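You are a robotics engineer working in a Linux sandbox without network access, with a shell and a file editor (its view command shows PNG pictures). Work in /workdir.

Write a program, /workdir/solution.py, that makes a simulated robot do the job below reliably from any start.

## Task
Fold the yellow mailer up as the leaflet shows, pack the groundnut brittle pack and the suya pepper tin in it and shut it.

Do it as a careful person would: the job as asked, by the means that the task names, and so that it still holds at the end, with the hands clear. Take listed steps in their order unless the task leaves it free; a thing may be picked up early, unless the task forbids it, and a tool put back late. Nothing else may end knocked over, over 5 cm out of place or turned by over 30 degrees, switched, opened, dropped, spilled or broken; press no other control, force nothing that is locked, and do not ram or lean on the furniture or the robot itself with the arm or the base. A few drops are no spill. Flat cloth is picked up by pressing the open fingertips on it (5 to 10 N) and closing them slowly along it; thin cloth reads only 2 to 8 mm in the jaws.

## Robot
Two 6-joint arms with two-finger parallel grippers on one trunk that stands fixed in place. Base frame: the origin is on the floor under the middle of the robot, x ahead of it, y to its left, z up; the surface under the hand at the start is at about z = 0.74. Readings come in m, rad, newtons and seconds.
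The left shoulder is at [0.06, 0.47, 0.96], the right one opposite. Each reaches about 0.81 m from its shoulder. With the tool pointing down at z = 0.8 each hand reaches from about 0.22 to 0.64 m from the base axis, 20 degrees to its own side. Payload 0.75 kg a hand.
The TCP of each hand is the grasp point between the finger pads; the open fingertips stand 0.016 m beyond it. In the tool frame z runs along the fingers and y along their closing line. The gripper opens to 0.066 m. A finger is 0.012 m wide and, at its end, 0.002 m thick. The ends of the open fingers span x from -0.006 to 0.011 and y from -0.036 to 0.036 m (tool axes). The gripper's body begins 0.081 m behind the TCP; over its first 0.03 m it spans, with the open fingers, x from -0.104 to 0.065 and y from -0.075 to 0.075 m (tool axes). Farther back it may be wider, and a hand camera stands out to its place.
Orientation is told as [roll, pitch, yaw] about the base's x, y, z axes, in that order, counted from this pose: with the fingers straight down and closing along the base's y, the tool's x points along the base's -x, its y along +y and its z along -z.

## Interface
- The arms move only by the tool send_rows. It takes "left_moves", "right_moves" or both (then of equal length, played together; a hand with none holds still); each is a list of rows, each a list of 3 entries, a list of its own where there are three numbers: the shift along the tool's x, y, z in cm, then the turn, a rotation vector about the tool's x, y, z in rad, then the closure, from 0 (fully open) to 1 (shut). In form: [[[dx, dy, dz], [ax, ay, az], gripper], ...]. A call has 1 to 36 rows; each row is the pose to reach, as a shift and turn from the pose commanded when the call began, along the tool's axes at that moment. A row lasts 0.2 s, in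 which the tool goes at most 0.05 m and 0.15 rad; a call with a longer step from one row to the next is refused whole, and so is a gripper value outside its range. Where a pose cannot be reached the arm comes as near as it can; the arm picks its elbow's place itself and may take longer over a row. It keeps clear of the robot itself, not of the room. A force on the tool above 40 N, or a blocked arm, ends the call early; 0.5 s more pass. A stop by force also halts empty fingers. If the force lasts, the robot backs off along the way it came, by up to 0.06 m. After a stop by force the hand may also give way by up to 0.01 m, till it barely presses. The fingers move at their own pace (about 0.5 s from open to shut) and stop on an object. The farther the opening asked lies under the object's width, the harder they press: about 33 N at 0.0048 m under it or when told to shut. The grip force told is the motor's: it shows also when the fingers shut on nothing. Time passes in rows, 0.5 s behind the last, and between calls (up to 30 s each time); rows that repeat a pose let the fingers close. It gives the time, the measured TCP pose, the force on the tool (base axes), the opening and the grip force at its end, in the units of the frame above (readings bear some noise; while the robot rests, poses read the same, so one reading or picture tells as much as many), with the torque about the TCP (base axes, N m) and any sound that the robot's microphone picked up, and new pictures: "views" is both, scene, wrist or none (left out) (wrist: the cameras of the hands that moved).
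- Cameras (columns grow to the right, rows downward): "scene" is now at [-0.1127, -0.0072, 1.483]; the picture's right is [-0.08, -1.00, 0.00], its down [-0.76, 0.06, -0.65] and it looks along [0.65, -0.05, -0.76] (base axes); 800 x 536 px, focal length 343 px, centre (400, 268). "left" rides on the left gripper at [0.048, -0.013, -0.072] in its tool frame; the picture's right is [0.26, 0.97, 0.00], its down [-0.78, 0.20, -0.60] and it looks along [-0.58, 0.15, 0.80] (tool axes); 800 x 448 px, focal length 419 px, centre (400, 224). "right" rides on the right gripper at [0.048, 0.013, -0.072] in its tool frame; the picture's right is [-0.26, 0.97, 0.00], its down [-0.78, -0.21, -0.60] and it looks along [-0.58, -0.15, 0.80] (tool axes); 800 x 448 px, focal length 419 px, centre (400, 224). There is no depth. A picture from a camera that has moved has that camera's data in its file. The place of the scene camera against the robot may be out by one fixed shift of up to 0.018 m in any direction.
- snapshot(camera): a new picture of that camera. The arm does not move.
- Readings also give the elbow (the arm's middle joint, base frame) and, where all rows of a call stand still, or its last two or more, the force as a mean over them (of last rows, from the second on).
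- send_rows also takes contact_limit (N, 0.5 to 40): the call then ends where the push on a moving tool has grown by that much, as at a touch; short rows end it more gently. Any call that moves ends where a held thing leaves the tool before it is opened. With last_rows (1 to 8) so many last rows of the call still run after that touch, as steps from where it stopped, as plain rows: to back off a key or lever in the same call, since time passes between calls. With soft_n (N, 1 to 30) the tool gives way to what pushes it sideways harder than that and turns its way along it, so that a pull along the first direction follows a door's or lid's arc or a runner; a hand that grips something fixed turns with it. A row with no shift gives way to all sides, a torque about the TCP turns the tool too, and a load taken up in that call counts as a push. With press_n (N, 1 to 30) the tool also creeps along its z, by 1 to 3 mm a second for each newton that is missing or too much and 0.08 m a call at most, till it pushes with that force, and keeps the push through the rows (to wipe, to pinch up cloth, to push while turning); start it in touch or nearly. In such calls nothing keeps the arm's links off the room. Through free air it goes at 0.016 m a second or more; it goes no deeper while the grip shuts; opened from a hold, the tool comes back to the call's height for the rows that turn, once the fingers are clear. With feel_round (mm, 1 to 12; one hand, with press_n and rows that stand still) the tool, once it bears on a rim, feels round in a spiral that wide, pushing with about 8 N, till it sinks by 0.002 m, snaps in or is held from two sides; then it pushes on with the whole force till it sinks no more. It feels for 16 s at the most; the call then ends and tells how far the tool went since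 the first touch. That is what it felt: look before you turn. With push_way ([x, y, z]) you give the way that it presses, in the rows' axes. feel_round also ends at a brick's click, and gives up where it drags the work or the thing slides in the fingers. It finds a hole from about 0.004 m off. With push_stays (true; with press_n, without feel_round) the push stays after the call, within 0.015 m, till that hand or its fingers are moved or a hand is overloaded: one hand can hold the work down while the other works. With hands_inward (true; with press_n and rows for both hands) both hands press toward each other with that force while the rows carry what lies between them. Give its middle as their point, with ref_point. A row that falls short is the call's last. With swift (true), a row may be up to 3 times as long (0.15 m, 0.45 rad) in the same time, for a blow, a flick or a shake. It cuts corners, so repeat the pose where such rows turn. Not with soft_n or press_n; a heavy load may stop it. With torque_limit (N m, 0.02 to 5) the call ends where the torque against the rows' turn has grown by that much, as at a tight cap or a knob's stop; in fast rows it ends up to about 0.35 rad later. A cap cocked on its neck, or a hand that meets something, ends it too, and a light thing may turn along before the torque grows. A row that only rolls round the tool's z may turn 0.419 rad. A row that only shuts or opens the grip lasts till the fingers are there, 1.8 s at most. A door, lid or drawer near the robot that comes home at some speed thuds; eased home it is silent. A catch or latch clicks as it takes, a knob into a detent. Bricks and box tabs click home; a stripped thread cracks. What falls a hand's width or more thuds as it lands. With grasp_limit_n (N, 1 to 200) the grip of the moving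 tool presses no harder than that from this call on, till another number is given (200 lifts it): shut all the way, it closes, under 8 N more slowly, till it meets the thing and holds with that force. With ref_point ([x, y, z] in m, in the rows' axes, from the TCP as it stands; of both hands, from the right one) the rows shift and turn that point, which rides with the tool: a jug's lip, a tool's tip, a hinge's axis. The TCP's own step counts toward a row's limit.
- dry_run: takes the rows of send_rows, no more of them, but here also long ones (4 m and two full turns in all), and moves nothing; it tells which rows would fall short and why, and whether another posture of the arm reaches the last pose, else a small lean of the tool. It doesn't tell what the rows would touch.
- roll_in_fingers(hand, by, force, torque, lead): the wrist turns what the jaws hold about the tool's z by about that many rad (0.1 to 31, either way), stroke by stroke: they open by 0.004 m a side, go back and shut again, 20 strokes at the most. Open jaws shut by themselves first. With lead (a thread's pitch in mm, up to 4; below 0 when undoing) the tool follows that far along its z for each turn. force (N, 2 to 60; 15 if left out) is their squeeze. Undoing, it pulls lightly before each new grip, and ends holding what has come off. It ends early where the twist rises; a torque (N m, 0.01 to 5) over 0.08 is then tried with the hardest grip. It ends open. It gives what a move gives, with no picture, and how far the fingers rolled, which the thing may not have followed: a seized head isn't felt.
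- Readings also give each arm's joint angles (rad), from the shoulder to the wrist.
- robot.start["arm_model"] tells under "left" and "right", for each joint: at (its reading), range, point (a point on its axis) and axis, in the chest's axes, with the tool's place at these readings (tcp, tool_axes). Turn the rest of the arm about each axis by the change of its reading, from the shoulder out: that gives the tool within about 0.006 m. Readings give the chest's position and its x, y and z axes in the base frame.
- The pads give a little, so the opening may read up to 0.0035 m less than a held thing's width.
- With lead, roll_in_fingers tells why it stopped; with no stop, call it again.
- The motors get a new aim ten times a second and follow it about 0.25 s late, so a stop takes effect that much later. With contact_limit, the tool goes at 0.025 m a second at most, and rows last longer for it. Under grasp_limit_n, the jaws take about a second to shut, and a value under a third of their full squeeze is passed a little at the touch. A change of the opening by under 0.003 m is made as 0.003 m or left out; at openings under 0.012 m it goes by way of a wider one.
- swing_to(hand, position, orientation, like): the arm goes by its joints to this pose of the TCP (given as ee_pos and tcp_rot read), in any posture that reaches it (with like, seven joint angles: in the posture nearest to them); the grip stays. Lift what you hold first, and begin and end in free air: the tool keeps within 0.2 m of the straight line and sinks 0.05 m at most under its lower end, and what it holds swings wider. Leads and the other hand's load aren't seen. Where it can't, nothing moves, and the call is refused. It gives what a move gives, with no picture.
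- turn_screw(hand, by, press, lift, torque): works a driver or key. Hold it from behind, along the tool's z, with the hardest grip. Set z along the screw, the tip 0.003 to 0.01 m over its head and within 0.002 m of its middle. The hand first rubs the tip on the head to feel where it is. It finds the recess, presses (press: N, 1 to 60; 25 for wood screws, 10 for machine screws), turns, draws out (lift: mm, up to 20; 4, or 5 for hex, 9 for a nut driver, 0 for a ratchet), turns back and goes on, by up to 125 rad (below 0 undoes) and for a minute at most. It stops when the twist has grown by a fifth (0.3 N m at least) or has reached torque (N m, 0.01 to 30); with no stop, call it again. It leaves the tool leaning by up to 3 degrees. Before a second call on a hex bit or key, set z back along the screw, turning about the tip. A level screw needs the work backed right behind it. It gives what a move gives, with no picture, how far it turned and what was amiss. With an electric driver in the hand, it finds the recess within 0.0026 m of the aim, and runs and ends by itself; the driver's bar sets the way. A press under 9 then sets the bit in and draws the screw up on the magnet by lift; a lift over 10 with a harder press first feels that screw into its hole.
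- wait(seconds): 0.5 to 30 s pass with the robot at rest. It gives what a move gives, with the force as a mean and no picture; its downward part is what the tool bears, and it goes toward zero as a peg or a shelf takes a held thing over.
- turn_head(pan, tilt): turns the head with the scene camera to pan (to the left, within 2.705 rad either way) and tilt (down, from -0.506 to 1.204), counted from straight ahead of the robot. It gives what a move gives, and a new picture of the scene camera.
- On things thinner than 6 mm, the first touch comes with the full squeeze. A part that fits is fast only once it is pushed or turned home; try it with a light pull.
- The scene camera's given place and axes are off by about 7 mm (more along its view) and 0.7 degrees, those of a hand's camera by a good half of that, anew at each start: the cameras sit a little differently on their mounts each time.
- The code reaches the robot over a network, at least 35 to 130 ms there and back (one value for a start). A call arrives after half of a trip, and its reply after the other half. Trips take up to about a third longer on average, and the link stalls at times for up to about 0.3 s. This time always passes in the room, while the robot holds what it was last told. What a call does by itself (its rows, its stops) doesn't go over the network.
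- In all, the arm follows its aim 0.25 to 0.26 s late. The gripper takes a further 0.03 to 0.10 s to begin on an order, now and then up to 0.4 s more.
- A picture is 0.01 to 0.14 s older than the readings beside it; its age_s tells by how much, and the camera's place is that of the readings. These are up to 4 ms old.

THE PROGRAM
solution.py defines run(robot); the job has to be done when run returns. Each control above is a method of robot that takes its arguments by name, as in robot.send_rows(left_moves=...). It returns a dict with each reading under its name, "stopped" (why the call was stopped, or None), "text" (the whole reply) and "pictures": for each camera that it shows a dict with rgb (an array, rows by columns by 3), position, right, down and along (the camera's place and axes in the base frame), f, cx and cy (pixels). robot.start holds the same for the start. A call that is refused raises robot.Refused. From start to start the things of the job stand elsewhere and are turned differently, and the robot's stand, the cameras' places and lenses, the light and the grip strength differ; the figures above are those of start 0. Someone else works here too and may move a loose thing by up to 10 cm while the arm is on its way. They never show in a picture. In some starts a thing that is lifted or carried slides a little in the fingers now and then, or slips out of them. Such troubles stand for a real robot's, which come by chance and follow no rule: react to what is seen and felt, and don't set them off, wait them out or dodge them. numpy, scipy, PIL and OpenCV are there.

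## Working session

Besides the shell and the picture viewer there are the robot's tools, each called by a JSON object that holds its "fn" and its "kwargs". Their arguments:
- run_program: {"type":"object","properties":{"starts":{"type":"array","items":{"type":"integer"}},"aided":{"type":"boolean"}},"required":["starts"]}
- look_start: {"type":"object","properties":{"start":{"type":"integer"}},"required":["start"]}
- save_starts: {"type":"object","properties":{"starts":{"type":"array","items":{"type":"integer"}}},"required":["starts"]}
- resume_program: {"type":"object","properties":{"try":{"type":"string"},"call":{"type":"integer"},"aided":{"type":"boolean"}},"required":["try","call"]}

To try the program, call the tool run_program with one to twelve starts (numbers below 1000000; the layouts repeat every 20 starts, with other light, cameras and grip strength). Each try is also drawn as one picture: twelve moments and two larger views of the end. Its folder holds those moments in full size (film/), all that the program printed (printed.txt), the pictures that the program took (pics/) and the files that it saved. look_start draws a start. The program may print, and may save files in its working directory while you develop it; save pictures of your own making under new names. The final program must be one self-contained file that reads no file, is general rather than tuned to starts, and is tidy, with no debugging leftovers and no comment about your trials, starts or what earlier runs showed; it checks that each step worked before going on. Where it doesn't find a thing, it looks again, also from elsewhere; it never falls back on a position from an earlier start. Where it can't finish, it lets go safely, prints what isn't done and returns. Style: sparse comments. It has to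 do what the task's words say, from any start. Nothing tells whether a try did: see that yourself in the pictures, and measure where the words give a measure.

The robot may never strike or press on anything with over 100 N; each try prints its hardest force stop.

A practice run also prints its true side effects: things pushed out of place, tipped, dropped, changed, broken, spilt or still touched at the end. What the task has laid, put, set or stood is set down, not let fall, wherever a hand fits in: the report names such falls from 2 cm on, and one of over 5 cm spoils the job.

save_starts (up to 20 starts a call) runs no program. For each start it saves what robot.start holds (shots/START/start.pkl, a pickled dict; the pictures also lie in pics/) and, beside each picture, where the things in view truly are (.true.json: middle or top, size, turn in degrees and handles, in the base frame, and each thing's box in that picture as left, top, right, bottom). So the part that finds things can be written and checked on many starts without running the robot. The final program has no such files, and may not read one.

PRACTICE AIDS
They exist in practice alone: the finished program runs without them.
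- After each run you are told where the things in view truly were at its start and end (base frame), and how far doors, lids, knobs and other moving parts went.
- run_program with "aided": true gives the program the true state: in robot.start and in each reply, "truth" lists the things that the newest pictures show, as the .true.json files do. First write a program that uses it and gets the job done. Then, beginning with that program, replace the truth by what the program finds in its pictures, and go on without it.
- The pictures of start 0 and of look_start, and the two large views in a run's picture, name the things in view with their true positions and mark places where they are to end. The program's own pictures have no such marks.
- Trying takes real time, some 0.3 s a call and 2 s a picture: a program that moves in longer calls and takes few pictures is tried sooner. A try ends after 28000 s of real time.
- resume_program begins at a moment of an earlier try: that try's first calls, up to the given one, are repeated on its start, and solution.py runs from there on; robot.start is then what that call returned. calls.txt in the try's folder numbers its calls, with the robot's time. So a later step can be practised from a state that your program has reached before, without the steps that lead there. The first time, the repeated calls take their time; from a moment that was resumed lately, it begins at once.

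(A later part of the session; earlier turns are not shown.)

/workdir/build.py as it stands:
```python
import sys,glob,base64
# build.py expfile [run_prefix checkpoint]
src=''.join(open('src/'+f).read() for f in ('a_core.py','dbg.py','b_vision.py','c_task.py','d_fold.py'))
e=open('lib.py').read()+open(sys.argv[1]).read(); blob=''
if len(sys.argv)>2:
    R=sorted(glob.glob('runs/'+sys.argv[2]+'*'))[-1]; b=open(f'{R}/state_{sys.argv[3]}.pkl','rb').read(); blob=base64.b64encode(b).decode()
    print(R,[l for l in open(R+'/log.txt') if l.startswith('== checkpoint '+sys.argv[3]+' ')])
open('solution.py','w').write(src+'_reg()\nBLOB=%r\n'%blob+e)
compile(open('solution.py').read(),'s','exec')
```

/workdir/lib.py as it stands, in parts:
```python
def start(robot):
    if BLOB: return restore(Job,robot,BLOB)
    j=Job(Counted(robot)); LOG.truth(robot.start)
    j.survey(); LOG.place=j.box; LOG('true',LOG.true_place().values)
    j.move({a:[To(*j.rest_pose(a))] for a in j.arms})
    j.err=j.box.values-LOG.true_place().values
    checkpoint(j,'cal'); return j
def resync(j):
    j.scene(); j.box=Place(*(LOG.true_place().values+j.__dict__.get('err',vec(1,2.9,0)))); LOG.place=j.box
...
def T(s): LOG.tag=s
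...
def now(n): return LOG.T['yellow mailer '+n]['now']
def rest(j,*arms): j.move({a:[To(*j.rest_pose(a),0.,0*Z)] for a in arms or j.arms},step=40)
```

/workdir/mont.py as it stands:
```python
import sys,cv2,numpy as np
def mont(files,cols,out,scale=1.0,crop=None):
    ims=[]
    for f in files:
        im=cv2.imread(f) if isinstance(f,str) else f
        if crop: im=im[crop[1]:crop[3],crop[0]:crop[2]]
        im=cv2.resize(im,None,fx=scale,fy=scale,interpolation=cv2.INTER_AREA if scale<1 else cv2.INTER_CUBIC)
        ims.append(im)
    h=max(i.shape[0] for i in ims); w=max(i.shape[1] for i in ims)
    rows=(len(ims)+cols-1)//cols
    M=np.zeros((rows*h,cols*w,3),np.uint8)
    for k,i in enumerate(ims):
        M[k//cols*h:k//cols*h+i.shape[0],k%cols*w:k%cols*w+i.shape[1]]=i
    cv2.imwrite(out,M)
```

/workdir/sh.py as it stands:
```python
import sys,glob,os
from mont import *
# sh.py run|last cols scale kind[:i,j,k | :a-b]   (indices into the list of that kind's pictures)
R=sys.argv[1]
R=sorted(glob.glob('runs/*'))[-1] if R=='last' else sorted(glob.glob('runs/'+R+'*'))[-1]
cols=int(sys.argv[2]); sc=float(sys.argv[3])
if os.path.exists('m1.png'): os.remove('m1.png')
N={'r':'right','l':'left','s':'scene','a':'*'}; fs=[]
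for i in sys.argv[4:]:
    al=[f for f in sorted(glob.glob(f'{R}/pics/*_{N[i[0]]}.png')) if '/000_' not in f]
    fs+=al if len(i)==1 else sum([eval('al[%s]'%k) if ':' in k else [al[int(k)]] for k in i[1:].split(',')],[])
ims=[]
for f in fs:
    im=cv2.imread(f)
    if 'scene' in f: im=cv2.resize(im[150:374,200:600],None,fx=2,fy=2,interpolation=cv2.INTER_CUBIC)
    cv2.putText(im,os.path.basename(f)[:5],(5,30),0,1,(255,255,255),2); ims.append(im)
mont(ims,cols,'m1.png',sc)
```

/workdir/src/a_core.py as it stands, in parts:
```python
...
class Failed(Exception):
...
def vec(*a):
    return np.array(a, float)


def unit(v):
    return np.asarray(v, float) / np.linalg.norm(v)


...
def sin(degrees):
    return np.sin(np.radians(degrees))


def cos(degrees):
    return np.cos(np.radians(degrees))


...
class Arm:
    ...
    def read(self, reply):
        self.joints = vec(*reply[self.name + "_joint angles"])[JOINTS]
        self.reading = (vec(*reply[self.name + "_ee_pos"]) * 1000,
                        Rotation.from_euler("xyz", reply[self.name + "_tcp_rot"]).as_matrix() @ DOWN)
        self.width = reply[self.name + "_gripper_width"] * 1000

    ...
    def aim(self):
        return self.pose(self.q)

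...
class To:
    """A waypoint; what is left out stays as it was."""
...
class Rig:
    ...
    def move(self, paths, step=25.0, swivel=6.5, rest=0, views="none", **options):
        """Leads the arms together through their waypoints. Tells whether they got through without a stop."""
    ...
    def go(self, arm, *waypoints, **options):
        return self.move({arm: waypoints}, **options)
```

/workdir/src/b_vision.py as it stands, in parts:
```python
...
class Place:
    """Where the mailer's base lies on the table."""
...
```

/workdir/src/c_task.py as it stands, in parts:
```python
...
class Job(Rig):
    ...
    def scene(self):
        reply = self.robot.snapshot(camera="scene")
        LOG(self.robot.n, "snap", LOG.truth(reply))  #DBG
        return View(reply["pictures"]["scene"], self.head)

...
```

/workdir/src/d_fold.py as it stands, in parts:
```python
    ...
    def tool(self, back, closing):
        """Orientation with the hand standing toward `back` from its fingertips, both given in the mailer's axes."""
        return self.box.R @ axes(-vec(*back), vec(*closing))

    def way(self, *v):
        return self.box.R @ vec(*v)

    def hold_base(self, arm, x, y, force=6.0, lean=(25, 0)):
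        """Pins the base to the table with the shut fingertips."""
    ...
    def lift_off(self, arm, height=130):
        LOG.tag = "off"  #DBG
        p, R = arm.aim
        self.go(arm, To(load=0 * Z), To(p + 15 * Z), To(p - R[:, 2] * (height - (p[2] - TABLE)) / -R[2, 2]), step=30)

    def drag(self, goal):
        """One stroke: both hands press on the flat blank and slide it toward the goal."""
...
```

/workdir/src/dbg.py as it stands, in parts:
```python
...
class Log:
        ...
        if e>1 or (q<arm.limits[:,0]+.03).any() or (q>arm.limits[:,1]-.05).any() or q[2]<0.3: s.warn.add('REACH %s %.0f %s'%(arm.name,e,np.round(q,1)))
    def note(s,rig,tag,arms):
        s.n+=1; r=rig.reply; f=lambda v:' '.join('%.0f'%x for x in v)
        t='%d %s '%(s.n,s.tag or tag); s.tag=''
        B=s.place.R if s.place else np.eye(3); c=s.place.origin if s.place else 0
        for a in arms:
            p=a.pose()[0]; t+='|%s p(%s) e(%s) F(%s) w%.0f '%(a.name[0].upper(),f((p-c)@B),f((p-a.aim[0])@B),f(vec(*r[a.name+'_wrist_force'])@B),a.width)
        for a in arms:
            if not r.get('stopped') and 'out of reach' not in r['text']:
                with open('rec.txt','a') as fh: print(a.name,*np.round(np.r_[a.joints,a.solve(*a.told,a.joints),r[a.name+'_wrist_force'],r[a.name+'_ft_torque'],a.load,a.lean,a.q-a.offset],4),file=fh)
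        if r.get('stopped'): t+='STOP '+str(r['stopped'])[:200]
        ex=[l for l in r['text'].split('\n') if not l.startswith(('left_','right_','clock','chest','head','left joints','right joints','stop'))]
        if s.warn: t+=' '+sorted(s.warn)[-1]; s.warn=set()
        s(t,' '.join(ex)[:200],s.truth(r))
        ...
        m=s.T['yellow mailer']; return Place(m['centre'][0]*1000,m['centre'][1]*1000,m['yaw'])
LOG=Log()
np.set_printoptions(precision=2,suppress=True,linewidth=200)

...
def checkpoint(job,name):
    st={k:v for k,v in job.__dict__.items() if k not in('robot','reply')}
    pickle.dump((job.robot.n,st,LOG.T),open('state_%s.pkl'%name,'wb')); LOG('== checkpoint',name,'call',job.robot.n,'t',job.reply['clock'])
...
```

```bash
cd /workdir && cat > p1.py <<'E'
def flick(j,arm,hinge,out,length,closing,top=48,lean=6,force=8,down=2,first=True,n=2,pin=None,slide=0*Z,gap=7):
    hinge,out=vec(*hinge,1.5),unit(vec(*out,0))
    R=j.tool(out*sin(lean)+Z*cos(lean),(*closing,0))
    arm.finger=np.sign(j.box.R@out@R[:,1])
    radial=lambda a: out*cos(a)+Z*sin(a)
    edge=lambda a: j.box.at(*(hinge+length*radial(a)+1.5*radial(a-90)+slide*a/top))
    clear=j.way(*out)*gap
    if first: T('pre'); j.go(arm,To(edge(0)+clear+100*Z,R,0.,0*Z),To(edge(0)+clear+8*Z),step=35)
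    T('dn'); j.go(arm,To(edge(0)+clear),To(load=-down*Z),To(edge(0)),step=4)
    P={arm:[To(load=-force*j.way(*out)-down*Z)]}
    if pin: l0=pin.load; P[pin]=[To(load=l0+0.6*force*j.way(*out))]
    T('in'); j.move(P,step=8,rest=1,views='wrist')
    T('lift'); j.go(arm,*[To(edge(a),load=-force*j.way(*radial(a))) for a in np.linspace(0,top,n+1)[1:]],step=48,views='wrist')
    P={arm:[To(load=0*Z),To(edge(top)+10*j.way(*radial(top))),To(edge(0)+clear+35*Z),To(edge(0)+clear+4*Z)]}
    if pin: P[pin]=[To(load=l0)]
    T('ease'); j.move(P,step=15,views='both')
def over(j,arm,hinge,out,length,radius,force,R1,top=172):
    hinge,out=vec(*hinge,1.5),vec(*out,0)
    radial=lambda a: out*cos(a)+Z*sin(a)
    at=lambda a,r,off=1.5: j.box.at(*(hinge+r*radial(a)+off*radial(a-90)))
    T('under'); j.go(arm,To(at(0,length+7,0)),To(at(0,length-4,0)),To(at(25,radius)),*[To(at(a,radius)) for a in (45,65,85)],step=12,views='both')
    T('o145'); j.go(arm,*[To(at(a,radius,2),R1) for a in (105,125,145)],step=12,views='both')
    T('over'); j.go(arm,*[To(at(a,radius,2),R1) for a in (160,top)],To(load=-force*Z),step=12,rest=2,views='both')
    T('release'); j.go(arm,To(load=0*Z),*[To(at(a,radius,2)) for a in (160,140,120,100,80)],To(at(75,length+40)),step=15,views='wrist')
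E
cat p1.py > e4.py; cat >> e4.py <<'E'
def run(robot):
    j=start(robot); L,R=j.arms
    j.hold_base(L,-10,15,force=14,lean=(25,15)); resync(j)
    for i,(f,n) in enumerate(((12,3),(16,2))):
        flick(j,R,(24,-59),(0,-1),64.5,(0,1),first=i==0,force=f,n=n,pin=L)
        if now('front wall')>6: break
    rest(j,R); j.lift_off(L); j.hold_base(L,-45,25,force=10); resync(j)
    if now('front wall')<6:
        flick(j,R,(95,-86),(1,0),53.8,(-1,0),top=30,lean=10,force=6,n=1)
        j.go(R,To(R.aim[0]+60*Z)); resync(j)
        flick(j,R,(112,-59),(0,-1),61.5,(0,1),lean=8,force=5,n=4,top=40,slide=vec(-35,0,0))
        j.go(R,To(R.aim[0]+30*Z),To(j.box.at(45,-132,35)))
    else:
        j.go(R,To(j.box.at(45,-135,120),j.tool((0,-sin(6),cos(6)),(0,1,0))),To(j.box.at(45,-135,10)))
    checkpoint(j,'pried')
    over(j,R,(45,-59),(0,-1),64.5,48,8,j.tool((sin(10),-sin(12),1),(0,1,0)))
    rest(j,R); resync(j); checkpoint(j,'front')
E
python3 build.py e4.py 014 drag
```

```text
runs/014_start12 ['== checkpoint drag call 26 t 69.7\n']
```

{"fn": "resume_program", "kwargs": {"try": "runs/014_start12", "call": 26, "aided": true}}

```text
start 12: the program ran to its end; ended at 143 s after 36 calls; force stops 0; side effects: parcel is still touched; picture: runs/017_start12/film.png
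truly, at the start (base frame, m): yellow mailer middle [0.306, 0.016, 0.741], turned -81.0 degrees; groundnut brittle pack middle [0.485, -0.273, 0.749], turned -5.0 degrees; yellow mailer inside top [0.309, 0.016, 0.743], turned -81.0 degrees; suya pepper tin middle [0.513, 0.244, 0.749], turned 33.0 degrees; yellow mailer left back ear middle [0.375, 0.15, 0.741], turned to 0.0 degrees (shut 90.0, open 0.0); yellow mailer left lid wing middle [0.467, 0.155, 0.741], turned to 0.0 degrees (shut 90.0, open 0.0); yellow mailer right outer wall middle [0.327, -0.113, 0.741], turned to -0.0 degrees (shut 90.0, open 0.0); yellow mailer left outer wall middle [0.284, 0.145, 0.741], turned to -0.0 degrees (shut 90.0, open 0.0); yellow mailer right wall top middle [0.333, -0.149, 0.741], turned to 0.0 degrees (shut 90.0, open 0.0); yellow mailer back wall middle [0.396, 0.031, 0.741], turned to -0.0 degrees (shut 90.0, open 0.0); yellow mailer left wall top middle [0.278, 0.18, 0.741], turned to 0.0 degrees (shut 90.0, open 0.0); yellow mailer right inner wall middle [0.339, -0.184, 0.741], turned to 0.0 degrees (shut 90.0, open 0.0); yellow mailer right back ear middle [0.414, -0.089, 0.741], turned to 0.0 degrees (shut 90.0, open 0.0); yellow mailer lid middle [0.485, 0.045, 0.741], turned to -0.0 degrees (shut 90.0, open 0.0); yellow mailer left inner wall middle [0.273, 0.215, 0.741], turned to 0.0 degrees (shut 90.0, open 0.0); yellow mailer right front ear middle [0.236, -0.119, 0.741], turned to -0.0 degrees (shut 90.0, open 0.0)
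truly, at the end (base frame, m): yellow mailer middle [0.377, -0.009, 0.741], turned -87.0 degrees; groundnut brittle pack middle [0.485, -0.273, 0.749], turned -5.0 degrees; yellow mailer inside top [0.381, -0.009, 0.743], turned -87.0 degrees; suya pepper tin middle [0.513, 0.244, 0.749], turned 33.0 degrees; yellow mailer left outer wall middle [0.369, 0.122, 0.742], turned to 0.0 degrees (shut 90.0, open 0.0); yellow mailer back wall middle [0.469, -0.004, 0.742], turned to 0.0 degrees (shut 90.0, open 0.0); yellow mailer left back ear middle [0.46, 0.117, 0.742], turned to 0.1 degrees (shut 90.0, open 0.0); yellow mailer left wall top middle [0.367, 0.157, 0.742], turned to 0.2 degrees (shut 90.0, open 0.0); yellow mailer front wall middle [0.286, -0.014, 0.742], turned to 1.1 degrees (shut 90.0, open 0.0); yellow mailer left front ear middle [0.28, 0.107, 0.742], turned to 0.0 degrees (shut 90.0, open 0.0); yellow mailer left inner wall middle [0.365, 0.193, 0.742], turned to 0.0 degrees (shut 90.0, open 0.0); yellow mailer left lid wing middle [0.552, 0.112, 0.742], turned to 0.0 degrees (shut 90.0, open 0.0); yellow mailer lid middle [0.558, 0.001, 0.742], turned to -0.0 degrees (shut 90.0, open 0.0); yellow mailer right outer wall middle [0.385, -0.14, 0.742], turned to 0.0 degrees (shut 90.0, open 0.0); yellow mailer right back ear middle [0.474, -0.125, 0.742], turned to 0.0 degrees (shut 90.0, open 0.0); yellow mailer right front ear middle [0.294, -0.135, 0.746], turned to 9.3 degrees (shut 90.0, open 0.0)
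truly, parts that move: yellow mailer left back ear turns from 90 (shut) to 0 (open) degrees: 0 at the start, 0 to 0.1 on the way, 0.1 at the end; yellow mailer left lid wing turns from 90 (shut) to 0 (open) degrees: 0 at the start, 0 to 0 on the way, 0 at the end; yellow mailer right outer wall turns from 90 (shut) to 0 (open) degrees: -0 at the start, -0 to 0.1 on the way, 0 at the end; yellow mailer left outer wall turns from 90 (shut) to 0 (open) degrees: -0 at the start, -0 to 0.1 on the way, 0 at the end; yellow mailer right wall top turns from 90 (shut) to 0 (open) degrees: 0 at the start, 0 to 0.1 on the way, 0.1 at the end; yellow mailer back wall turns from 90 (shut) to 0 (open) degrees: -0 at the start, -0 to -0 on the way, 0 at the end; yellow mailer left wall top turns from 90 (shut) to 0 (open) degrees: 0 at the start, 0 to 0.2 on the way, 0.2 at the end; yellow mailer right inner wall turns from 90 (shut) to 0 (open) degrees: 0 at the start, 0 to 0 on the way, -0 at the end
```

```bash
cd /workdir && ./lg
```

```text
27 over |L p(-12 15 12) e(-2 -0 0) F(-7 -6 3) w0   # M(369 -5 742)y-89 t0 
28 hold |L p(-10 17 4) e(0 2 -0) F(-16 -12 31) w0   # M(370 -6 741)y-89 t0 
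29 snap 
30 pre |R p(24 -131 8) e(-0 -0 0) F(-2 1 3) w66   
31 dn |R p(23 -130 -2) e(-1 -6 -2) F(9 -6 5) w66   
32 in |R p(25 -123 -2) e(1 1 -2) F(-0 -9 6) w66 |L p(-10 17 5) e(1 2 0) F(-7 1 32) w0   
33 lift |R p(37 -88 37) e(13 16 -11) F(0 -0 -4) w66   # M(371 -7 741)y-89 t0 
34 ease |R p(24 -130 4) e(0 0 -0) F(-1 -1 2) w66 |L p(-10 16 4) e(1 2 -0) F(-9 -8 30) w0   
35 dn |R p(24 -129 -2) e(-0 -6 -2) F(8 -5 3) w66   
36 in |R p(24 -123 -2) e(0 1 -2) F(2 -13 2) w66 |L p(-11 16 4) e(1 2 -1) F(-9 0 29) w0   
37 lift |R p(41 -80 34) e(17 23 -14) F(1 -0 -3) w66   # M(374 -7 741)y-88 t0 
38 ease |R p(25 -131 3) e(1 -1 -1) F(-1 1 2) w66 |L p(-9 17 5) e(2 3 0) F(-10 -7 30) w0   
39 move |R p(324 -48 192) e(-0 1 2) F(-3 6 -1) w66   # M(374 -8 741)y-88 t0 
40 off |L p(-70 51 131) e(-0 1 1) F(-0 0 -5) w0   
41 over |L p(-46 25 9) e(-1 -0 -3) F(-6 -4 3) w0   
42 hold |L p(-44 27 4) e(1 2 -0) F(-7 -5 21) w0   # M(375 -9 741)y-88 t0 
43 snap 
44 pre |R p(158 -87 8) e(2 -1 0) F(-1 2 2) w66   
45 dn |R p(156 -87 -1) e(8 -1 -1) F(13 -9 14) w66   
46 in |R p(149 -87 -1) e(-0 -1 -1) F(7 -2 4) w66   
47 lift |R p(143 -87 25) e(1 -1 -2) F(4 0 -4) w66   # M(375 -9 741)y-88 t0 rfe=27 
48 ease |R p(156 -86 4) e(0 -0 -0) F(-1 2 3) w66   # M(375 -9 741)y-88 t0 rfe=6 
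49 move |R p(154 -85 65) e(-2 1 1) F(-1 0 -4) w66   
50 snap 
51 pre |R p(114 -127 7) e(2 1 -1) F(-1 1 3) w66   
52 dn |R p(112 -126 -1) e(0 -6 -1) F(9 -7 10) w66   
53 in |R p(114 -120 -2) e(2 0 -2) F(5 -6 2) w66   
54 lift |R p(81 -101 36) e(4 6 -4) F(6 -3 1) w66   # M(377 -9 741)y-87 t0 F=1 rfe=9 
55 ease |R p(112 -127 3) e(0 1 -1) F(-1 1 2) w66   
56 move |R p(46 -132 35) e(1 0 0) F(6 -3 1) w66   
== checkpoint pried call 56 t 127.3
57 under |R p(44 -64 49) e(-1 1 -0) F(6 -5 0) w66   
58 o145 |R p(45 -22 30) e(0 -1 -1) F(6 -4 3) w66   
59 over |R p(48 -14 2) e(3 -2 -8) F(8 -8 13) w66   
60 release |R p(44 -88 101) e(-1 -1 -1) F(-3 2 -4) w66   
61 move |R p(319 -59 191) e(-1 0 1) F(-4 6 -2) w66   
62 snap 
== checkpoint front call 62 t 142.7
```

```bash
cd /workdir && ls runs/017_start12/pics | head -50 | tr '\n' ' '; python3 sh.py last 2 0.8 r0,1,3,4
```

```text
040_scene.json 040_scene.png 044_scene.json 044_scene.png 048_left.json 048_left.png 048_right.json 048_right.png 049_right.json 049_right.png 050_left.json 050_left.png 050_right.json 050_right.png 050_scene.json 050_scene.png 052_left.json 052_left.png 052_right.json 052_right.png 053_right.json 053_right.png 054_left.json 054_left.png 054_right.json 054_right.png 054_scene.json 054_scene.png 060_scene.json 060_scene.png 063_right.json 063_right.png 064_right.json 064_right.png 066_right.json 066_right.png 066_scene.json 066_scene.png 068_scene.json 068_scene.png 071_right.json 071_right.png 073_right.json 073_right.png 074_right.json 074_right.png 074_scene.json 074_scene.png 076_right.json 076_right.png 
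```

View /workdir/m1.png

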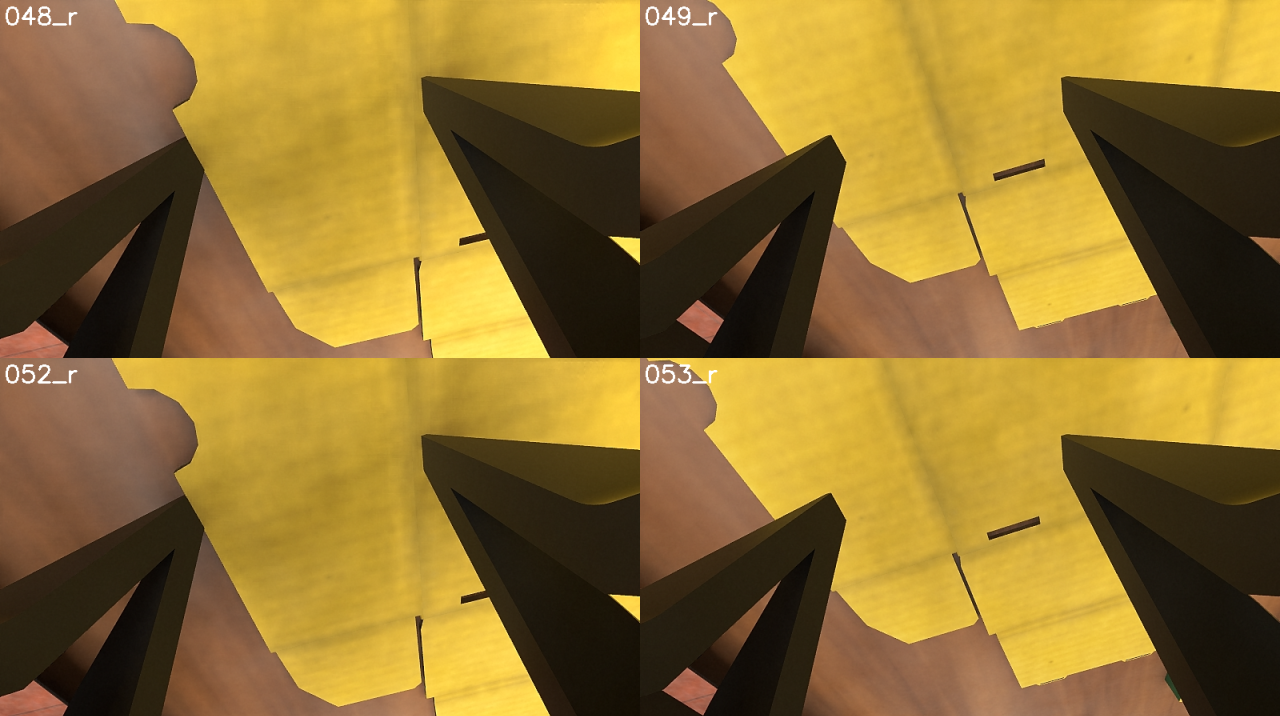

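```bash
cd /workdir && cat p1.py > e4.py; cat >> e4.py <<'E'
def dig(j,arm,pin,x,lean,down,force,n,top=24):
    hinge,out,length=vec(x,-59,1.5),vec(0,-1,0),64.5
    R=j.tool(out*sin(lean)+Z*cos(lean),(0,1,0))
    arm.finger=np.sign(j.box.R@out@R[:,1])
    radial=lambda a: out*cos(a)+Z*sin(a)
    edge=lambda a: j.box.at(*(hinge+length*radial(a)+1.5*radial(a-90)))
    clear=j.way(*out)*7
    T('pre'); j.go(arm,To(edge(0)+clear+40*Z,R,0.,0*Z),To(edge(0)+clear+6*Z),step=35)
    l0=pin.load
    T('in'); j.move({arm:[To(edge(0)+clear),To(edge(0),load=-0.5*Z),To(load=-4*j.way(*out)-1*Z),To(load=-4*j.way(*out)-down*Z),To(load=-force*j.way(*out)-down*Z)],pin:[To()]*4+[To(load=l0+0.6*force*j.way(*out))]},step=6,rest=1)
    T('lift l%d d%d f%d n%d'%(lean,down,force,n)); j.go(arm,*[To(edge(a),load=-force*j.way(*radial(a))) for a in np.linspace(0,top,n+1)[1:]],step=70,views='wrist')
    got=now('front wall')
    T('ease'); j.move({arm:[To(load=0*Z),To(edge(top)+10*j.way(*radial(top))),To(edge(0)+clear+35*Z)],pin:[To(load=l0)]},step=15,views='wrist')
    return got
def run(robot):
    j=start(robot); L,R=j.arms
    j.hold_base(L,-10,15,force=12,lean=(25,15)); resync(j)
    j.go(R,To(j.box.at(24,-130,110),j.tool((0,-sin(8),cos(8)),(0,1,0))))
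    for lean,down,force,n in ((8,10,10,2),(14,13,10,2),(4,10,6,1),(4,3,4,1)):
        if dig(j,R,L,24,lean,down,force,n)>10: break
    rest(j,R); j.lift_off(L); j.hold_base(L,-45,25,force=10); resync(j)
    if now('front wall')<4:
        flick(j,R,(95,-86),(1,0),53.8,(-1,0),top=24,lean=10,force=6,n=1)
        Rs=j.tool((sin(58),0,cos(58)),(-1,0,0))
        T('tilt'); j.go(R,To(j.box.at(160,-100,30),Rs),To(j.box.at(158,-100,5)),views='both')
        T('under'); j.go(R,To(j.box.at(156,-100,1.5)),To(j.box.at(140,-100,1.5)),To(j.box.at(118,-105,3)),To(j.box.at(100,-108,5)),step=8,views='both')
        T('up'); j.go(R,To(j.box.at(90,-107,14)),To(j.box.at(86,-103,24)),To(j.box.at(86,-97,33)),step=8,views='both')
        T('out'); j.go(R,To(j.box.at(110,-100,25)),To(j.box.at(165,-100,25)),To(j.box.at(165,-100,80)),step=15,views='both')
    j.go(R,To(j.box.at(45,-135,120),j.tool((0,-sin(6),cos(6)),(0,1,0))),To(j.box.at(45,-135,10)))
    checkpoint(j,'pried')
    over(j,R,(45,-59),(0,-1),64.5,48,8,j.tool((sin(10),-sin(12),1),(0,1,0)))
    rest(j,R); resync(j); checkpoint(j,'front')
E
python3 build.py e4.py 014 drag
```

```text
runs/014_start12 ['== checkpoint drag call 26 t 69.7\n']
```

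{"fn": "resume_program", "kwargs": {"try": "runs/014_start12", "call": 26, "aided": true}}

```text
start 12: the program ran to its end; ended at 152 s after 41 calls; force stops 2, the hardest at 40 N; side effects: parcel is still touched; picture: runs/018_start12/film.png
truly, at the start (base frame, m): yellow mailer middle [0.306, 0.016, 0.741], turned -81.0 degrees; groundnut brittle pack middle [0.485, -0.273, 0.749], turned -5.0 degrees; yellow mailer inside top [0.309, 0.016, 0.743], turned -81.0 degrees; suya pepper tin middle [0.513, 0.244, 0.749], turned 33.0 degrees; yellow mailer left back ear middle [0.375, 0.15, 0.741], turned to 0.0 degrees (shut 90.0, open 0.0); yellow mailer left lid wing middle [0.467, 0.155, 0.741], turned to 0.0 degrees (shut 90.0, open 0.0); yellow mailer right outer wall middle [0.327, -0.113, 0.741], turned to -0.0 degrees (shut 90.0, open 0.0); yellow mailer left outer wall middle [0.284, 0.145, 0.741], turned to -0.0 degrees (shut 90.0, open 0.0); yellow mailer right wall top middle [0.333, -0.149, 0.741], turned to 0.0 degrees (shut 90.0, open 0.0); yellow mailer back wall middle [0.396, 0.031, 0.741], turned to -0.0 degrees (shut 90.0, open 0.0); yellow mailer left wall top middle [0.278, 0.18, 0.741], turned to 0.0 degrees (shut 90.0, open 0.0); yellow mailer right inner wall middle [0.339, -0.184, 0.741], turned to 0.0 degrees (shut 90.0, open 0.0); yellow mailer right back ear middle [0.414, -0.089, 0.741], turned to 0.0 degrees (shut 90.0, open 0.0); yellow mailer lid middle [0.485, 0.045, 0.741], turned to -0.0 degrees (shut 90.0, open 0.0); yellow mailer left inner wall middle [0.273, 0.215, 0.741], turned to 0.0 degrees (shut 90.0, open 0.0); yellow mailer right front ear middle [0.236, -0.119, 0.741], turned to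 -0.0 degrees (shut 90.0, open 0.0)
truly, at the end (base frame, m): yellow mailer middle [0.371, -0.003, 0.741], turned -95.0 degrees; groundnut brittle pack middle [0.485, -0.273, 0.749], turned -5.0 degrees; yellow mailer inside top [0.375, -0.004, 0.743], turned -95.0 degrees; suya pepper tin middle [0.513, 0.244, 0.749], turned 33.0 degrees; yellow mailer left outer wall middle [0.382, 0.127, 0.742], turned to 0.7 degrees (shut 90.0, open 0.0); yellow mailer back wall middle [0.463, -0.011, 0.742], turned to 0.0 degrees (shut 90.0, open 0.0); yellow mailer left back ear middle [0.471, 0.11, 0.742], turned to 0.9 degrees (shut 90.0, open 0.0); yellow mailer left wall top middle [0.385, 0.163, 0.742], turned to 0.1 degrees (shut 90.0, open 0.0); yellow mailer front wall middle [0.28, 0.004, 0.742], turned to 0.4 degrees (shut 90.0, open 0.0); yellow mailer left front ear middle [0.292, 0.125, 0.742], turned to 0.2 degrees (shut 90.0, open 0.0); yellow mailer left inner wall middle [0.388, 0.198, 0.743], turned to -0.0 degrees (shut 90.0, open 0.0); yellow mailer lid middle [0.552, -0.019, 0.741], turned to -0.0 degrees (shut 90.0, open 0.0); yellow mailer left lid wing middle [0.562, 0.092, 0.742], turned to 0.8 degrees (shut 90.0, open 0.0); yellow mailer right outer wall middle [0.36, -0.134, 0.742], turned to 0.0 degrees (shut 90.0, open 0.0); yellow mailer right back ear middle [0.451, -0.132, 0.742], turned to 0.0 degrees (shut 90.0, open 0.0); yellow mailer right front ear middle [0.272, -0.113, 0.754], turned to 28.4 degrees (shut 90.0, open 0.0)
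truly, parts that move: yellow mailer left back ear turns from 90 (shut) to 0 (open) degrees: 0 at the start, 0 to 0.9 on the way, 0.9 at the end; yellow mailer left lid wing turns from 90 (shut) to 0 (open) degrees: 0 at the start, 0 to 0.8 on the way, 0.8 at the end; yellow mailer right outer wall turns from 90 (shut) to 0 (open) degrees: -0 at the start, -0.1 to -0 on the way, 0 at the end; yellow mailer left outer wall turns from 90 (shut) to 0 (open) degrees: -0 at the start, -0 to 0.9 on the way, 0.7 at the end; yellow mailer right wall top turns from 90 (shut) to 0 (open) degrees: 0 at the start, 0 to 0.1 on the way, 0.1 at the end; yellow mailer back wall turns from 90 (shut) to 0 (open) degrees: -0 at the start, -0 to 0.1 on the way, 0 at the end; yellow mailer left wall top turns from 90 (shut) to 0 (open) degrees: 0 at the start, 0 to 0.1 on the way, 0.1 at the end; yellow mailer right inner wall turns from 90 (shut) to 0 (open) degrees: 0 at the start, 0 to 0 on the way, -0 at the end
```

```bash
cd /workdir && ./lg
```

```text
27 over |L p(-11 15 13) e(-1 -0 1) F(-7 -6 3) w0   # M(369 -5 742)y-89 t0 
28 hold |L p(-9 16 5) e(1 1 0) F(-13 -9 27) w0   # M(370 -6 741)y-89 t0 
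29 snap 
30 move |R p(24 -130 110) e(-0 -0 -0) F(7 -2 0) w66   
31 pre |R p(25 -130 5) e(1 0 -1) F(-1 -0 2) w66   
32 in |R p(23 -124 -1) e(-1 -1 -1) F(8 -11 19) w66 |L p(-11 16 5) e(0 2 0) F(-8 -3 26) w0   
33 lift l8 d10 f10 n2 |R p(34 -97 25) e(10 21 -2) F(0 1 -3) w66   
34 ease |R p(23 -130 36) e(-1 0 1) F(-7 3 -4) w66 |L p(-10 16 5) e(1 2 0) F(-10 -8 27) w0   
35 pre |R p(23 -129 18) e(-1 1 12) F(-2 0 3) w66  right hand out of reach, approached as far as the arm can: row 2 (row 2: the arm would meet the robot's body; short by 0.01 m and 0.0 rad) 
36 in |R p(23 -129 17) e(-1 -6 17) F(2 -1 2) w66 |L p(-10 16 5) e(1 2 0) F(-11 -8 26) w0  right hand out of reach, approached as far as the arm can: row 1 (row 1: the arm would meet the robot's body; short by 0.017 m and 0.017 rad
37 lift l14 d13 f10 n2 |R p(36 -102 15) e(12 17 -11) F(-1 0 -4) w66   
38 ease |R p(28 -133 27) e(4 -3 -8) F(-7 3 -4) w66 |L p(-10 16 5) e(1 2 0) F(-6 -7 26) w0   
39 pre |R p(31 -134 -2) e(7 -4 -8) F(1 -1 4) w66   
40 in |R p(30 -133 -2) e(0 0 0) F(0 -1 3) w66 |L p(-10 17 4) e(0 0 0) F(0 1 4) w0 STOP stopped in row 11 (right hand): the force on the tool passed its limit at 40 N (the readings are from after the stop); the commanded pose is no
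41 lift l4 d10 f6 n1 |R p(30 -106 24) e(6 13 -2) F(0 0 -3) w66   
42 ease |R p(25 -130 33) e(1 0 -2) F(-8 3 -4) w66 |L p(-10 17 5) e(-0 0 0) F(-5 -5 21) w0   
43 pre |R p(25 -131 3) e(1 -1 -3) F(-3 0 2) w66   
44 in |R p(23 -127 -2) e(-1 -3 -2) F(6 -6 10) w66 |L p(-10 17 5) e(-0 0 0) F(-4 -2 22) w0   
45 lift l4 d3 f4 n1 |R p(26 -110 23) e(2 8 -3) F(-3 2 -4) w66   # M(372 -7 741)y-89 t0 F=0 
46 ease |R p(23 -130 33) e(-1 0 -2) F(-8 4 -4) w66 |L p(-10 17 4) e(-0 0 -0) F(-4 -4 21) w0   
47 move |R p(324 -48 189) e(0 1 -1) F(-3 5 -1) w66   
48 off |L p(-70 53 127) e(-1 0 -3) F(-0 -0 -5) w0   
49 over |L p(-49 24 8) e(-4 -1 -4) F(-6 -5 3) w0   
50 hold |L p(-45 27 4) e(0 2 -0) F(-11 -8 27) w0   # M(374 -10 741)y-89 t0 F=0 
51 snap 
52 pre |R p(156 -85 4) e(0 1 -4) F(-0 1 3) w66   
53 dn |R p(156 -85 -1) e(7 1 -1) F(13 -7 19) w66   
54 in |R p(153 -84 -1) e(4 2 -1) F(11 -3 11) w66   
55 lift |R p(146 -86 17) e(1 -0 -5) F(4 -0 -5) w66   # M(374 -10 741)y-89 t0 F=0 rfe=18 
56 ease |R p(159 -87 1) e(3 -1 -3) F(1 0 3) w66   # M(374 -10 741)y-89 t0 F=0 rfe=3 
57 tilt |R p(159 -99 2) e(1 1 -3) F(2 -2 5) w66   
58 under |R p(148 -92 1) e(0 0 0) F(-2 1 -0) w65 STOP stopped in row 5 (right hand): the force on the tool passed its limit at 40 N (the readings are from after the stop); the commanded pose is now the measured one  
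59 up |R p(90 -102 27) e(4 -5 -6) F(1 -1 -7) w66   # M(370 -3 743)y-95 t1 F=3 rfe=62 lbe=0 lo=0 
60 out |R p(169 -102 78) e(4 -2 -2) F(-3 4 -5) w66   # M(371 -3 742)y-95 t0 F=1 rfe=28 lbe=0 lo=0 
61 move |R p(49 -135 10) e(4 0 0) F(-1 1 3) w66   
== checkpoint pried call 61 t 137.4
62 under |R p(46 -66 49) e(1 -1 0) F(7 -4 1) w66   # M(371 -3 742)y-95 t0 rfe=28 lbe=0 lo=0 
63 o145 |R p(47 -22 30) e(2 -1 -1) F(5 -5 2) w66   # M(371 -3 741)y-95 t0 rfe=28 lbe=0 lo=0 
64 over |R p(48 -14 3) e(3 -3 -7) F(8 -5 12) w66   
65 release |R p(47 -90 100) e(2 -2 -2) F(-1 -0 -5) w66   # M(371 -3 741)y-95 t0 rfe=28 lbe=0 lo=0 lw=0 
66 move |R p(321 -53 191) e(1 0 1) F(-3 6 -1) w66   
67 snap 
== checkpoint front call 67 t 152.4
```

```bash
cd /workdir
cat > p1.py <<'E'
class Hinge:
    def __init__(s,box,at,out): s.box,s.p,s.out=box,vec(*at,1.5),vec(*out,0)
    def radial(s,a): return s.out*cos(a)+Z*sin(a)
    def at(s,a,r,off=1.5,along=0*Z): return s.box.at(*(s.p+r*s.radial(a)+off*s.radial(a-90)+along))
def G(j,tag,arm,*w,**k):
    T(tag)
    if not j.go(arm,*w,**k): j.scene(); raise Failed(tag)
def pry(j,arm,at,out,length,closing,top=40,lean=10,force=7,n=2):
    h=Hinge(j.box,at,out); o=j.way(*h.out)
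    R=j.tool(h.out*sin(lean)+Z*cos(lean),(*closing,0)); arm.finger=np.sign(o@R[:,1])
    e=lambda a:h.at(a,length)
    G(j,'pre',arm,To(e(0)+7*o+100*Z,R,0.,0*Z),To(e(0)+7*o+8*Z),step=35)
    G(j,'in',arm,To(e(0)+7*o),To(load=-2*Z),To(e(0)),To(load=-force*o-2*Z),step=4,rest=1)
    G(j,'lift',arm,*[To(e(a),load=-force*j.way(*h.radial(a))) for a in np.linspace(0,top,n+1)[1:]],step=48)
    G(j,'ease',arm,To(load=0*Z),To(h.at(top,length+10)),To(e(0)+10*o+35*Z),step=15,views='wrist')
def spatula(j,arm,w,top=92):
    s=-arm.side
    for i in range(3):
        pry(j,arm,(95*s,86*w),(s,0),53.8,(-1,0))
        if now(('right' if s>0 else 'left')+(' back' if w>0 else ' front')+' ear')>8: break
    h=Hinge(j.box,(0,59*w),(0,w)); back=vec(s*sin(58),0,cos(58))
    R=lambda a:j.tool(back,s*h.radial(a+90))
    G(j,'tilt',arm,To(j.box.at(162*s,101*w,35),R(0)),To(j.box.at(160*s,101*w,6)),step=25)
    G(j,'under',arm,To(j.box.at(140*s,101*w,5)),To(j.box.at(106*s,104*w,5)),step=10,views='both')
    at=lambda a,x,r=46:h.at(a,r,1.5,x*s*X)
    G(j,'up',arm,To(at(12,100),R(12)),To(at(25,92),R(25)),To(at(40,86),R(40)),step=8,views='both')
    G(j,'up2',arm,*[To(at(a,82),R(a)) for a in np.linspace(40,top,5)[1:]],step=10,swivel=10,views='both')
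    G(j,'out',arm,*[To(at(a,82),R(a)) for a in np.linspace(top,35,4)[1:]],To(at(35,82)+j.way(*back)*25+j.way(15*s,0,-8)),To(at(30,170)),To(at(30,175)+60*Z),step=15,swivel=10,views='both')
def front_over(j,arm,start,top=172,radius=48,force=6):
    s=-arm.side; h=Hinge(j.box,(45*s,-59),(0,-1))
    R0=j.tool((s*sin(8),-sin(2),1),(0,s,0)); R1=j.tool((s*sin(10),-sin(14),1),(0,s,0)); arm.finger=-s
    G(j,'pre',arm,To(h.at(start,75)+80*Z,R0),To(h.at(start,73,8)),To(h.at(start,73,8)-8*Z),step=25)
    G(j,'o85',arm,*[To(h.at(a,radius)) for a in (65,85)],step=12,views='both')
    G(j,'o125',arm,*[To(h.at(a,radius,2),R1) for a in (105,125)],step=12,views='both')
    G(j,'o150',arm,*[To(h.at(a,radius,2),R1) for a in (138,150)],step=12,views='both')
    G(j,'over',arm,*[To(h.at(a,radius,2),R1) for a in (160,top)],To(load=-force*Z),step=12,rest=2,views='both')
    G(j,'release',arm,To(load=0*Z),*[To(h.at(a,radius,2)) for a in (160,140,120,100,80)],To(h.at(80,64+40)),step=15,views='wrist')
E
cat p1.py > e4.py; cat >> e4.py <<'E'
def run(robot):
    j=start(robot); L,R=j.arms
    for a in j.arms: a.finger=0
    goal=Place(352,-3,-91)
    for i in range(2):
        j.drag(Place(*(goal.values+(goal.values-j.box.values)*[.2,.2,.6]))); resync(j); d=j.box.values-goal.values; LOG('drag',d)
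        if abs(d[2])<2.5 and np.abs(d[:2]).max()<7: break
    checkpoint(j,'drag')
    j.hold_base(L,-35,-15,force=8,lean=(30,10)); resync(j)
    spatula(j,R,-1); resync(j); checkpoint(j,'fup')
    j.lift_off(L); j.hold_base(L,-50,35,force=8); resync(j)
    front_over(j,R,now('front wall'))
    rest(j,R); resync(j); checkpoint(j,'front')
E
python3 build.py e4.py 013 cal
```

```text
runs/013_start12 ['== checkpoint cal call 11 t 38.5\n']
```

{"fn": "resume_program", "kwargs": {"try": "runs/013_start12", "call": 11, "aided": true}}

```text
start 12: the program crashed; ended at 75 s after 19 calls; force stops 0; side effects: parcel is still touched; picture: runs/019_start12/film.png
truly, at the start (base frame, m): yellow mailer middle [0.306, 0.016, 0.741], turned -81.0 degrees; groundnut brittle pack middle [0.485, -0.273, 0.749], turned -5.0 degrees; yellow mailer inside top [0.309, 0.016, 0.743], turned -81.0 degrees; suya pepper tin middle [0.513, 0.244, 0.749], turned 33.0 degrees; yellow mailer left back ear middle [0.375, 0.15, 0.741], turned to 0.0 degrees (shut 90.0, open 0.0); yellow mailer left lid wing middle [0.467, 0.155, 0.741], turned to 0.0 degrees (shut 90.0, open 0.0); yellow mailer right outer wall middle [0.327, -0.113, 0.741], turned to -0.0 degrees (shut 90.0, open 0.0); yellow mailer left outer wall middle [0.284, 0.145, 0.741], turned to -0.0 degrees (shut 90.0, open 0.0); yellow mailer right wall top middle [0.333, -0.149, 0.741], turned to 0.0 degrees (shut 90.0, open 0.0); yellow mailer back wall middle [0.396, 0.031, 0.741], turned to -0.0 degrees (shut 90.0, open 0.0); yellow mailer left wall top middle [0.278, 0.18, 0.741], turned to 0.0 degrees (shut 90.0, open 0.0); yellow mailer right inner wall middle [0.339, -0.184, 0.741], turned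 to 0.0 degrees (shut 90.0, open 0.0); yellow mailer right back ear middle [0.414, -0.089, 0.741], turned to 0.0 degrees (shut 90.0, open 0.0); yellow mailer lid middle [0.485, 0.045, 0.741], turned to -0.0 degrees (shut 90.0, open 0.0); yellow mailer left inner wall middle [0.273, 0.215, 0.741], turned to 0.0 degrees (shut 90.0, open 0.0); yellow mailer right front ear middle [0.236, -0.119, 0.741], turned to -0.0 degrees (shut 90.0, open 0.0)
truly, at the end (base frame, m): yellow mailer middle [0.345, -0.006, 0.741], turned -91.0 degrees; groundnut brittle pack middle [0.485, -0.273, 0.749], turned -5.0 degrees; yellow mailer inside top [0.349, -0.006, 0.743], turned -91.0 degrees; suya pepper tin middle [0.513, 0.244, 0.749], turned 33.0 degrees; yellow mailer right front ear middle [0.254, -0.125, 0.749], turned to 16.1 degrees (shut 90.0, open 0.0); yellow mailer left outer wall middle [0.347, 0.125, 0.742], turned to 0.0 degrees (shut 90.0, open 0.0); yellow mailer front wall middle [0.254, -0.005, 0.742], turned to 0.2 degrees (shut 90.0, open 0.0); yellow mailer left front ear middle [0.257, 0.116, 0.742], turned to 0.0 degrees (shut 90.0, open 0.0); yellow mailer right wall top middle [0.343, -0.173, 0.742], turned to 0.1 degrees (shut 90.0, open 0.0); yellow mailer right outer wall middle [0.344, -0.137, 0.741], turned to -0.0 degrees (shut 90.0, open 0.0); yellow mailer back wall middle [0.437, -0.007, 0.741], turned to -0.0 degrees (shut 90.0, open 0.0); yellow mailer right inner wall middle [0.343, -0.208, 0.742], turned to -0.0 degrees (shut 90.0, open 0.0); yellow mailer left wall top middle [0.347, 0.161, 0.742], turned to 0.1 degrees (shut 90.0, open 0.0); yellow mailer left back ear middle [0.437, 0.114, 0.742], turned to 0.0 degrees (shut 90.0, open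 0.0); yellow mailer left inner wall middle [0.348, 0.196, 0.742], turned to -0.0 degrees (shut 90.0, open 0.0); yellow mailer right back ear middle [0.434, -0.128, 0.742], turned to 0.0 degrees (shut 90.0, open 0.0)
truly, parts that move: yellow mailer left back ear turns from 90 (shut) to 0 (open) degrees: 0 at the start, 0 to 0 on the way, 0 at the end; yellow mailer left lid wing turns from 90 (shut) to 0 (open) degrees: 0 at the start, 0 to 0 on the way, 0 at the end; yellow mailer right outer wall turns from 90 (shut) to 0 (open) degrees: -0 at the start, -0 to -0 on the way, -0 at the end; yellow mailer left outer wall turns from 90 (shut) to 0 (open) degrees: -0 at the start, -0 to -0 on the way, 0 at the end; yellow mailer right wall top turns from 90 (shut) to 0 (open) degrees: 0 at the start, 0 to 0.1 on the way, 0.1 at the end; yellow mailer back wall turns from 90 (shut) to 0 (open) degrees: -0 at the start, -0 to -0 on the way, -0 at the end; yellow mailer left wall top turns from 90 (shut) to 0 (open) degrees: 0 at the start, 0 to 0.1 on the way, 0.1 at the end; yellow mailer right inner wall turns from 90 (shut) to 0 (open) degrees: 0 at the start, 0 to 0 on the way, -0 at the end
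Traceback (most recent call last):
  File "solution.py", line 759, in run
    spatula(j,R,-1); resync(j); checkpoint(j,'fup')
    ~~~~~~~^^^^^^^^
  File "solution.py", line 736, in spatula
    G(j,'under',arm,To(j.box.at(140*s,101*w,5)),To(j.box.at(106*s,104*w,5)),step=10,views='both')
    ~^^^^^^^^^^^^^^^^^^^^^^^^^^^^^^^^^^^^^^^^^^^^^^^^^^^^^^^^^^^^^^^^^^^^^^^^^^^^^^^^^^^^^^^^^^^^
  File "solution.py", line 719, in G
    if not j.go(arm,*w,**k): j.scene(); raise Failed(tag)
                                        ^^^^^^^^^^^^^^^^^
<run_path>.Failed: under
```

```bash
cd /workdir && ./lg
```

```text
12 move |L p(-133 1 11) e(-2 1 -1) F(1 2 3) w0 |R p(132 -0 10) e(1 -0 -3) F(-1 1 2) w0   # M(306 16 741)y-81 t0 
13 move |L p(-132 1 3) e(-1 1 -1) F(-2 -1 10) w0 |R p(133 -1 2) e(2 -1 -2) F(3 -1 13) w0   
14 move |L p(-93 78 3) e(2 -5 -2) F(-7 -9 11) w0 |R p(159 11 3) e(1 -0 -1) F(-5 4 1) w0   # M(344 -5 741)y-91 t0 
15 move |L p(-307 70 193) e(-1 1 3) F(3 5 -0) w66 |R p(344 -31 192) e(-2 3 2) F(-0 -0 -5) w66   # M(345 -5 742)y-91 t0 
16 snap 
drag [-3.43 -1.27 -0.07]
== checkpoint drag call 16 t 49.7
17 over |L p(-34 -17 12) e(1 -2 -0) F(-4 -5 2) w0   
18 hold |L p(-33 -16 5) e(2 -1 0) F(-8 -7 21) w0   # M(345 -6 741)y-91 t0 
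19 snap 
20 pre |R p(157 -87 7) e(1 -1 -1) F(-1 1 3) w66   
21 in |R p(149 -87 -1) e(0 -1 -1) F(8 -2 4) w66   
22 lift |R p(135 -89 33) e(-3 -3 -2) F(-0 0 -5) w66   # M(345 -6 741)y-91 t0 rfe=6 
23 ease |R p(159 -87 35) e(-0 -1 -0) F(-6 3 -4) w66   
24 pre |R p(158 -87 8) e(2 -1 -0) F(-1 1 3) w66   
25 in |R p(148 -88 -1) e(-1 -2 -1) F(7 -3 4) w66   
26 lift |R p(135 -88 32) e(-2 -2 -3) F(1 0 -6) w66   # M(345 -6 741)y-91 t0 rfe=41 
27 ease |R p(159 -86 35) e(-0 -0 -0) F(-5 3 -3) w66   # M(345 -6 741)y-91 t0 rfe=16 
28 tilt |R p(160 -101 7) e(-0 0 1) F(2 -0 4) w66   
29 under |R p(155 -102 7) e(49 2 2) F(3 -2 3) w66  right hand out of reach, approached as far as the arm can: row 2 (row 2: the arm would meet the robot's body; short by 0.008 m and 0.0 rad) 
30 snap 
Traceback (most recent call last):
  File "solution.py", line 759, in run
    spatula(j,R,-1); resync(j); checkpoint(j,'fup')
    ~~~~~~~^^^^^^^^
  File "solution.py", line 736, in spatula
    G(j,'under',arm,To(j.box.at(140*s,101*w,5)),To(j.box.at(106*s,104*w,5)),step=10,views='both')
    ~^^^^^^^^^^^^^^^^^^^^^^^^^^^^^^^^^^^^^^^^^^^^^^^^^^^^^^^^^^^^^^^^^^^^^^^^^^^^^^^^^^^^^^^^^^^^
  File "solution.py", line 719, in G
    if not j.go(arm,*w,**k): j.scene(); raise Failed(tag)
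```

```bash
cd /workdir && python3 - <<'E'
s=open('src/dbg.py').read()
s=s.replace('''    def note(s,rig,tag,arms):''','''        P=GB@R.T+p
        d=np.hypot(np.maximum(P[:,0]-172,0),np.maximum(P[:,2]-833,0)).min()
        if d<14: s.warn.add('DECK %s %.0f'%(arm.name,d))
        if P[:,2].min()<746: s.warn.add('TABLE %s %.0f'%(arm.name,P[:,2].min()-740))
    def note(s,rig,tag,arms):''')
s=s.replace("if s.warn: t+=' '+sorted(s.warn)[-1]; s.warn=set()","if s.warn: t+=' '+' '.join({w[:4]:w for w in sorted(s.warn,reverse=True)}.values()); s.warn=set()")
s=s.replace("LOG=Log()","""LOG=Log()
GB=np.array([(x,y,z) for xs,ys,zs in (((-24,24),(-75,75),(-81,-112)),((41,63),(-25,25),(-69,-91)),((-104,-60),(-25,25),(-105,-160))) for x in xs for y in ys for z in zs],float)""")
open('src/dbg.py','w').write(s)
s=open('build.py').read()
s=s.replace("%blob+e)","%blob+e+'''\n_run=run\ndef run(robot):\n    try: _run(robot)\n    except Failed as e: LOG('FAILED',e)\n''')")
open('build.py','w').write(s)
s=open('p1.py').read()
s=s.replace("back=vec(s*sin(58),0,cos(58))","back=vec(s*sin(58)*cos(16*(w<0)),sin(58)*sin(16*(w<0)),cos(58))")
s=s.replace("To(j.box.at(162*s,101*w,35),R(0)),To(j.box.at(160*s,101*w,6))","To(j.box.at(162*s,90*w,35),R(0)),To(j.box.at(160*s,90*w,6))").replace("To(j.box.at(140*s,101*w,5))","To(j.box.at(140*s,95*w,5))")
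open('p1.py','w').write(s)
E
cat p1.py > e4.py; cat >> e4.py <<'E'
def run(robot):
    j=start(robot); L,R=j.arms
    j.hold_base(L,-35,-15,force=8,lean=(30,10)); resync(j)
    spatula(j,R,-1); resync(j); checkpoint(j,'fup')
    j.lift_off(L); j.hold_base(L,-50,35,force=8); resync(j)
    front_over(j,R,now('front wall'))
    rest(j,R); resync(j); checkpoint(j,'front')
E
python3 build.py e4.py 019 drag
```

```text
runs/019_start12 ['== checkpoint drag call 16 t 49.7\n']
```

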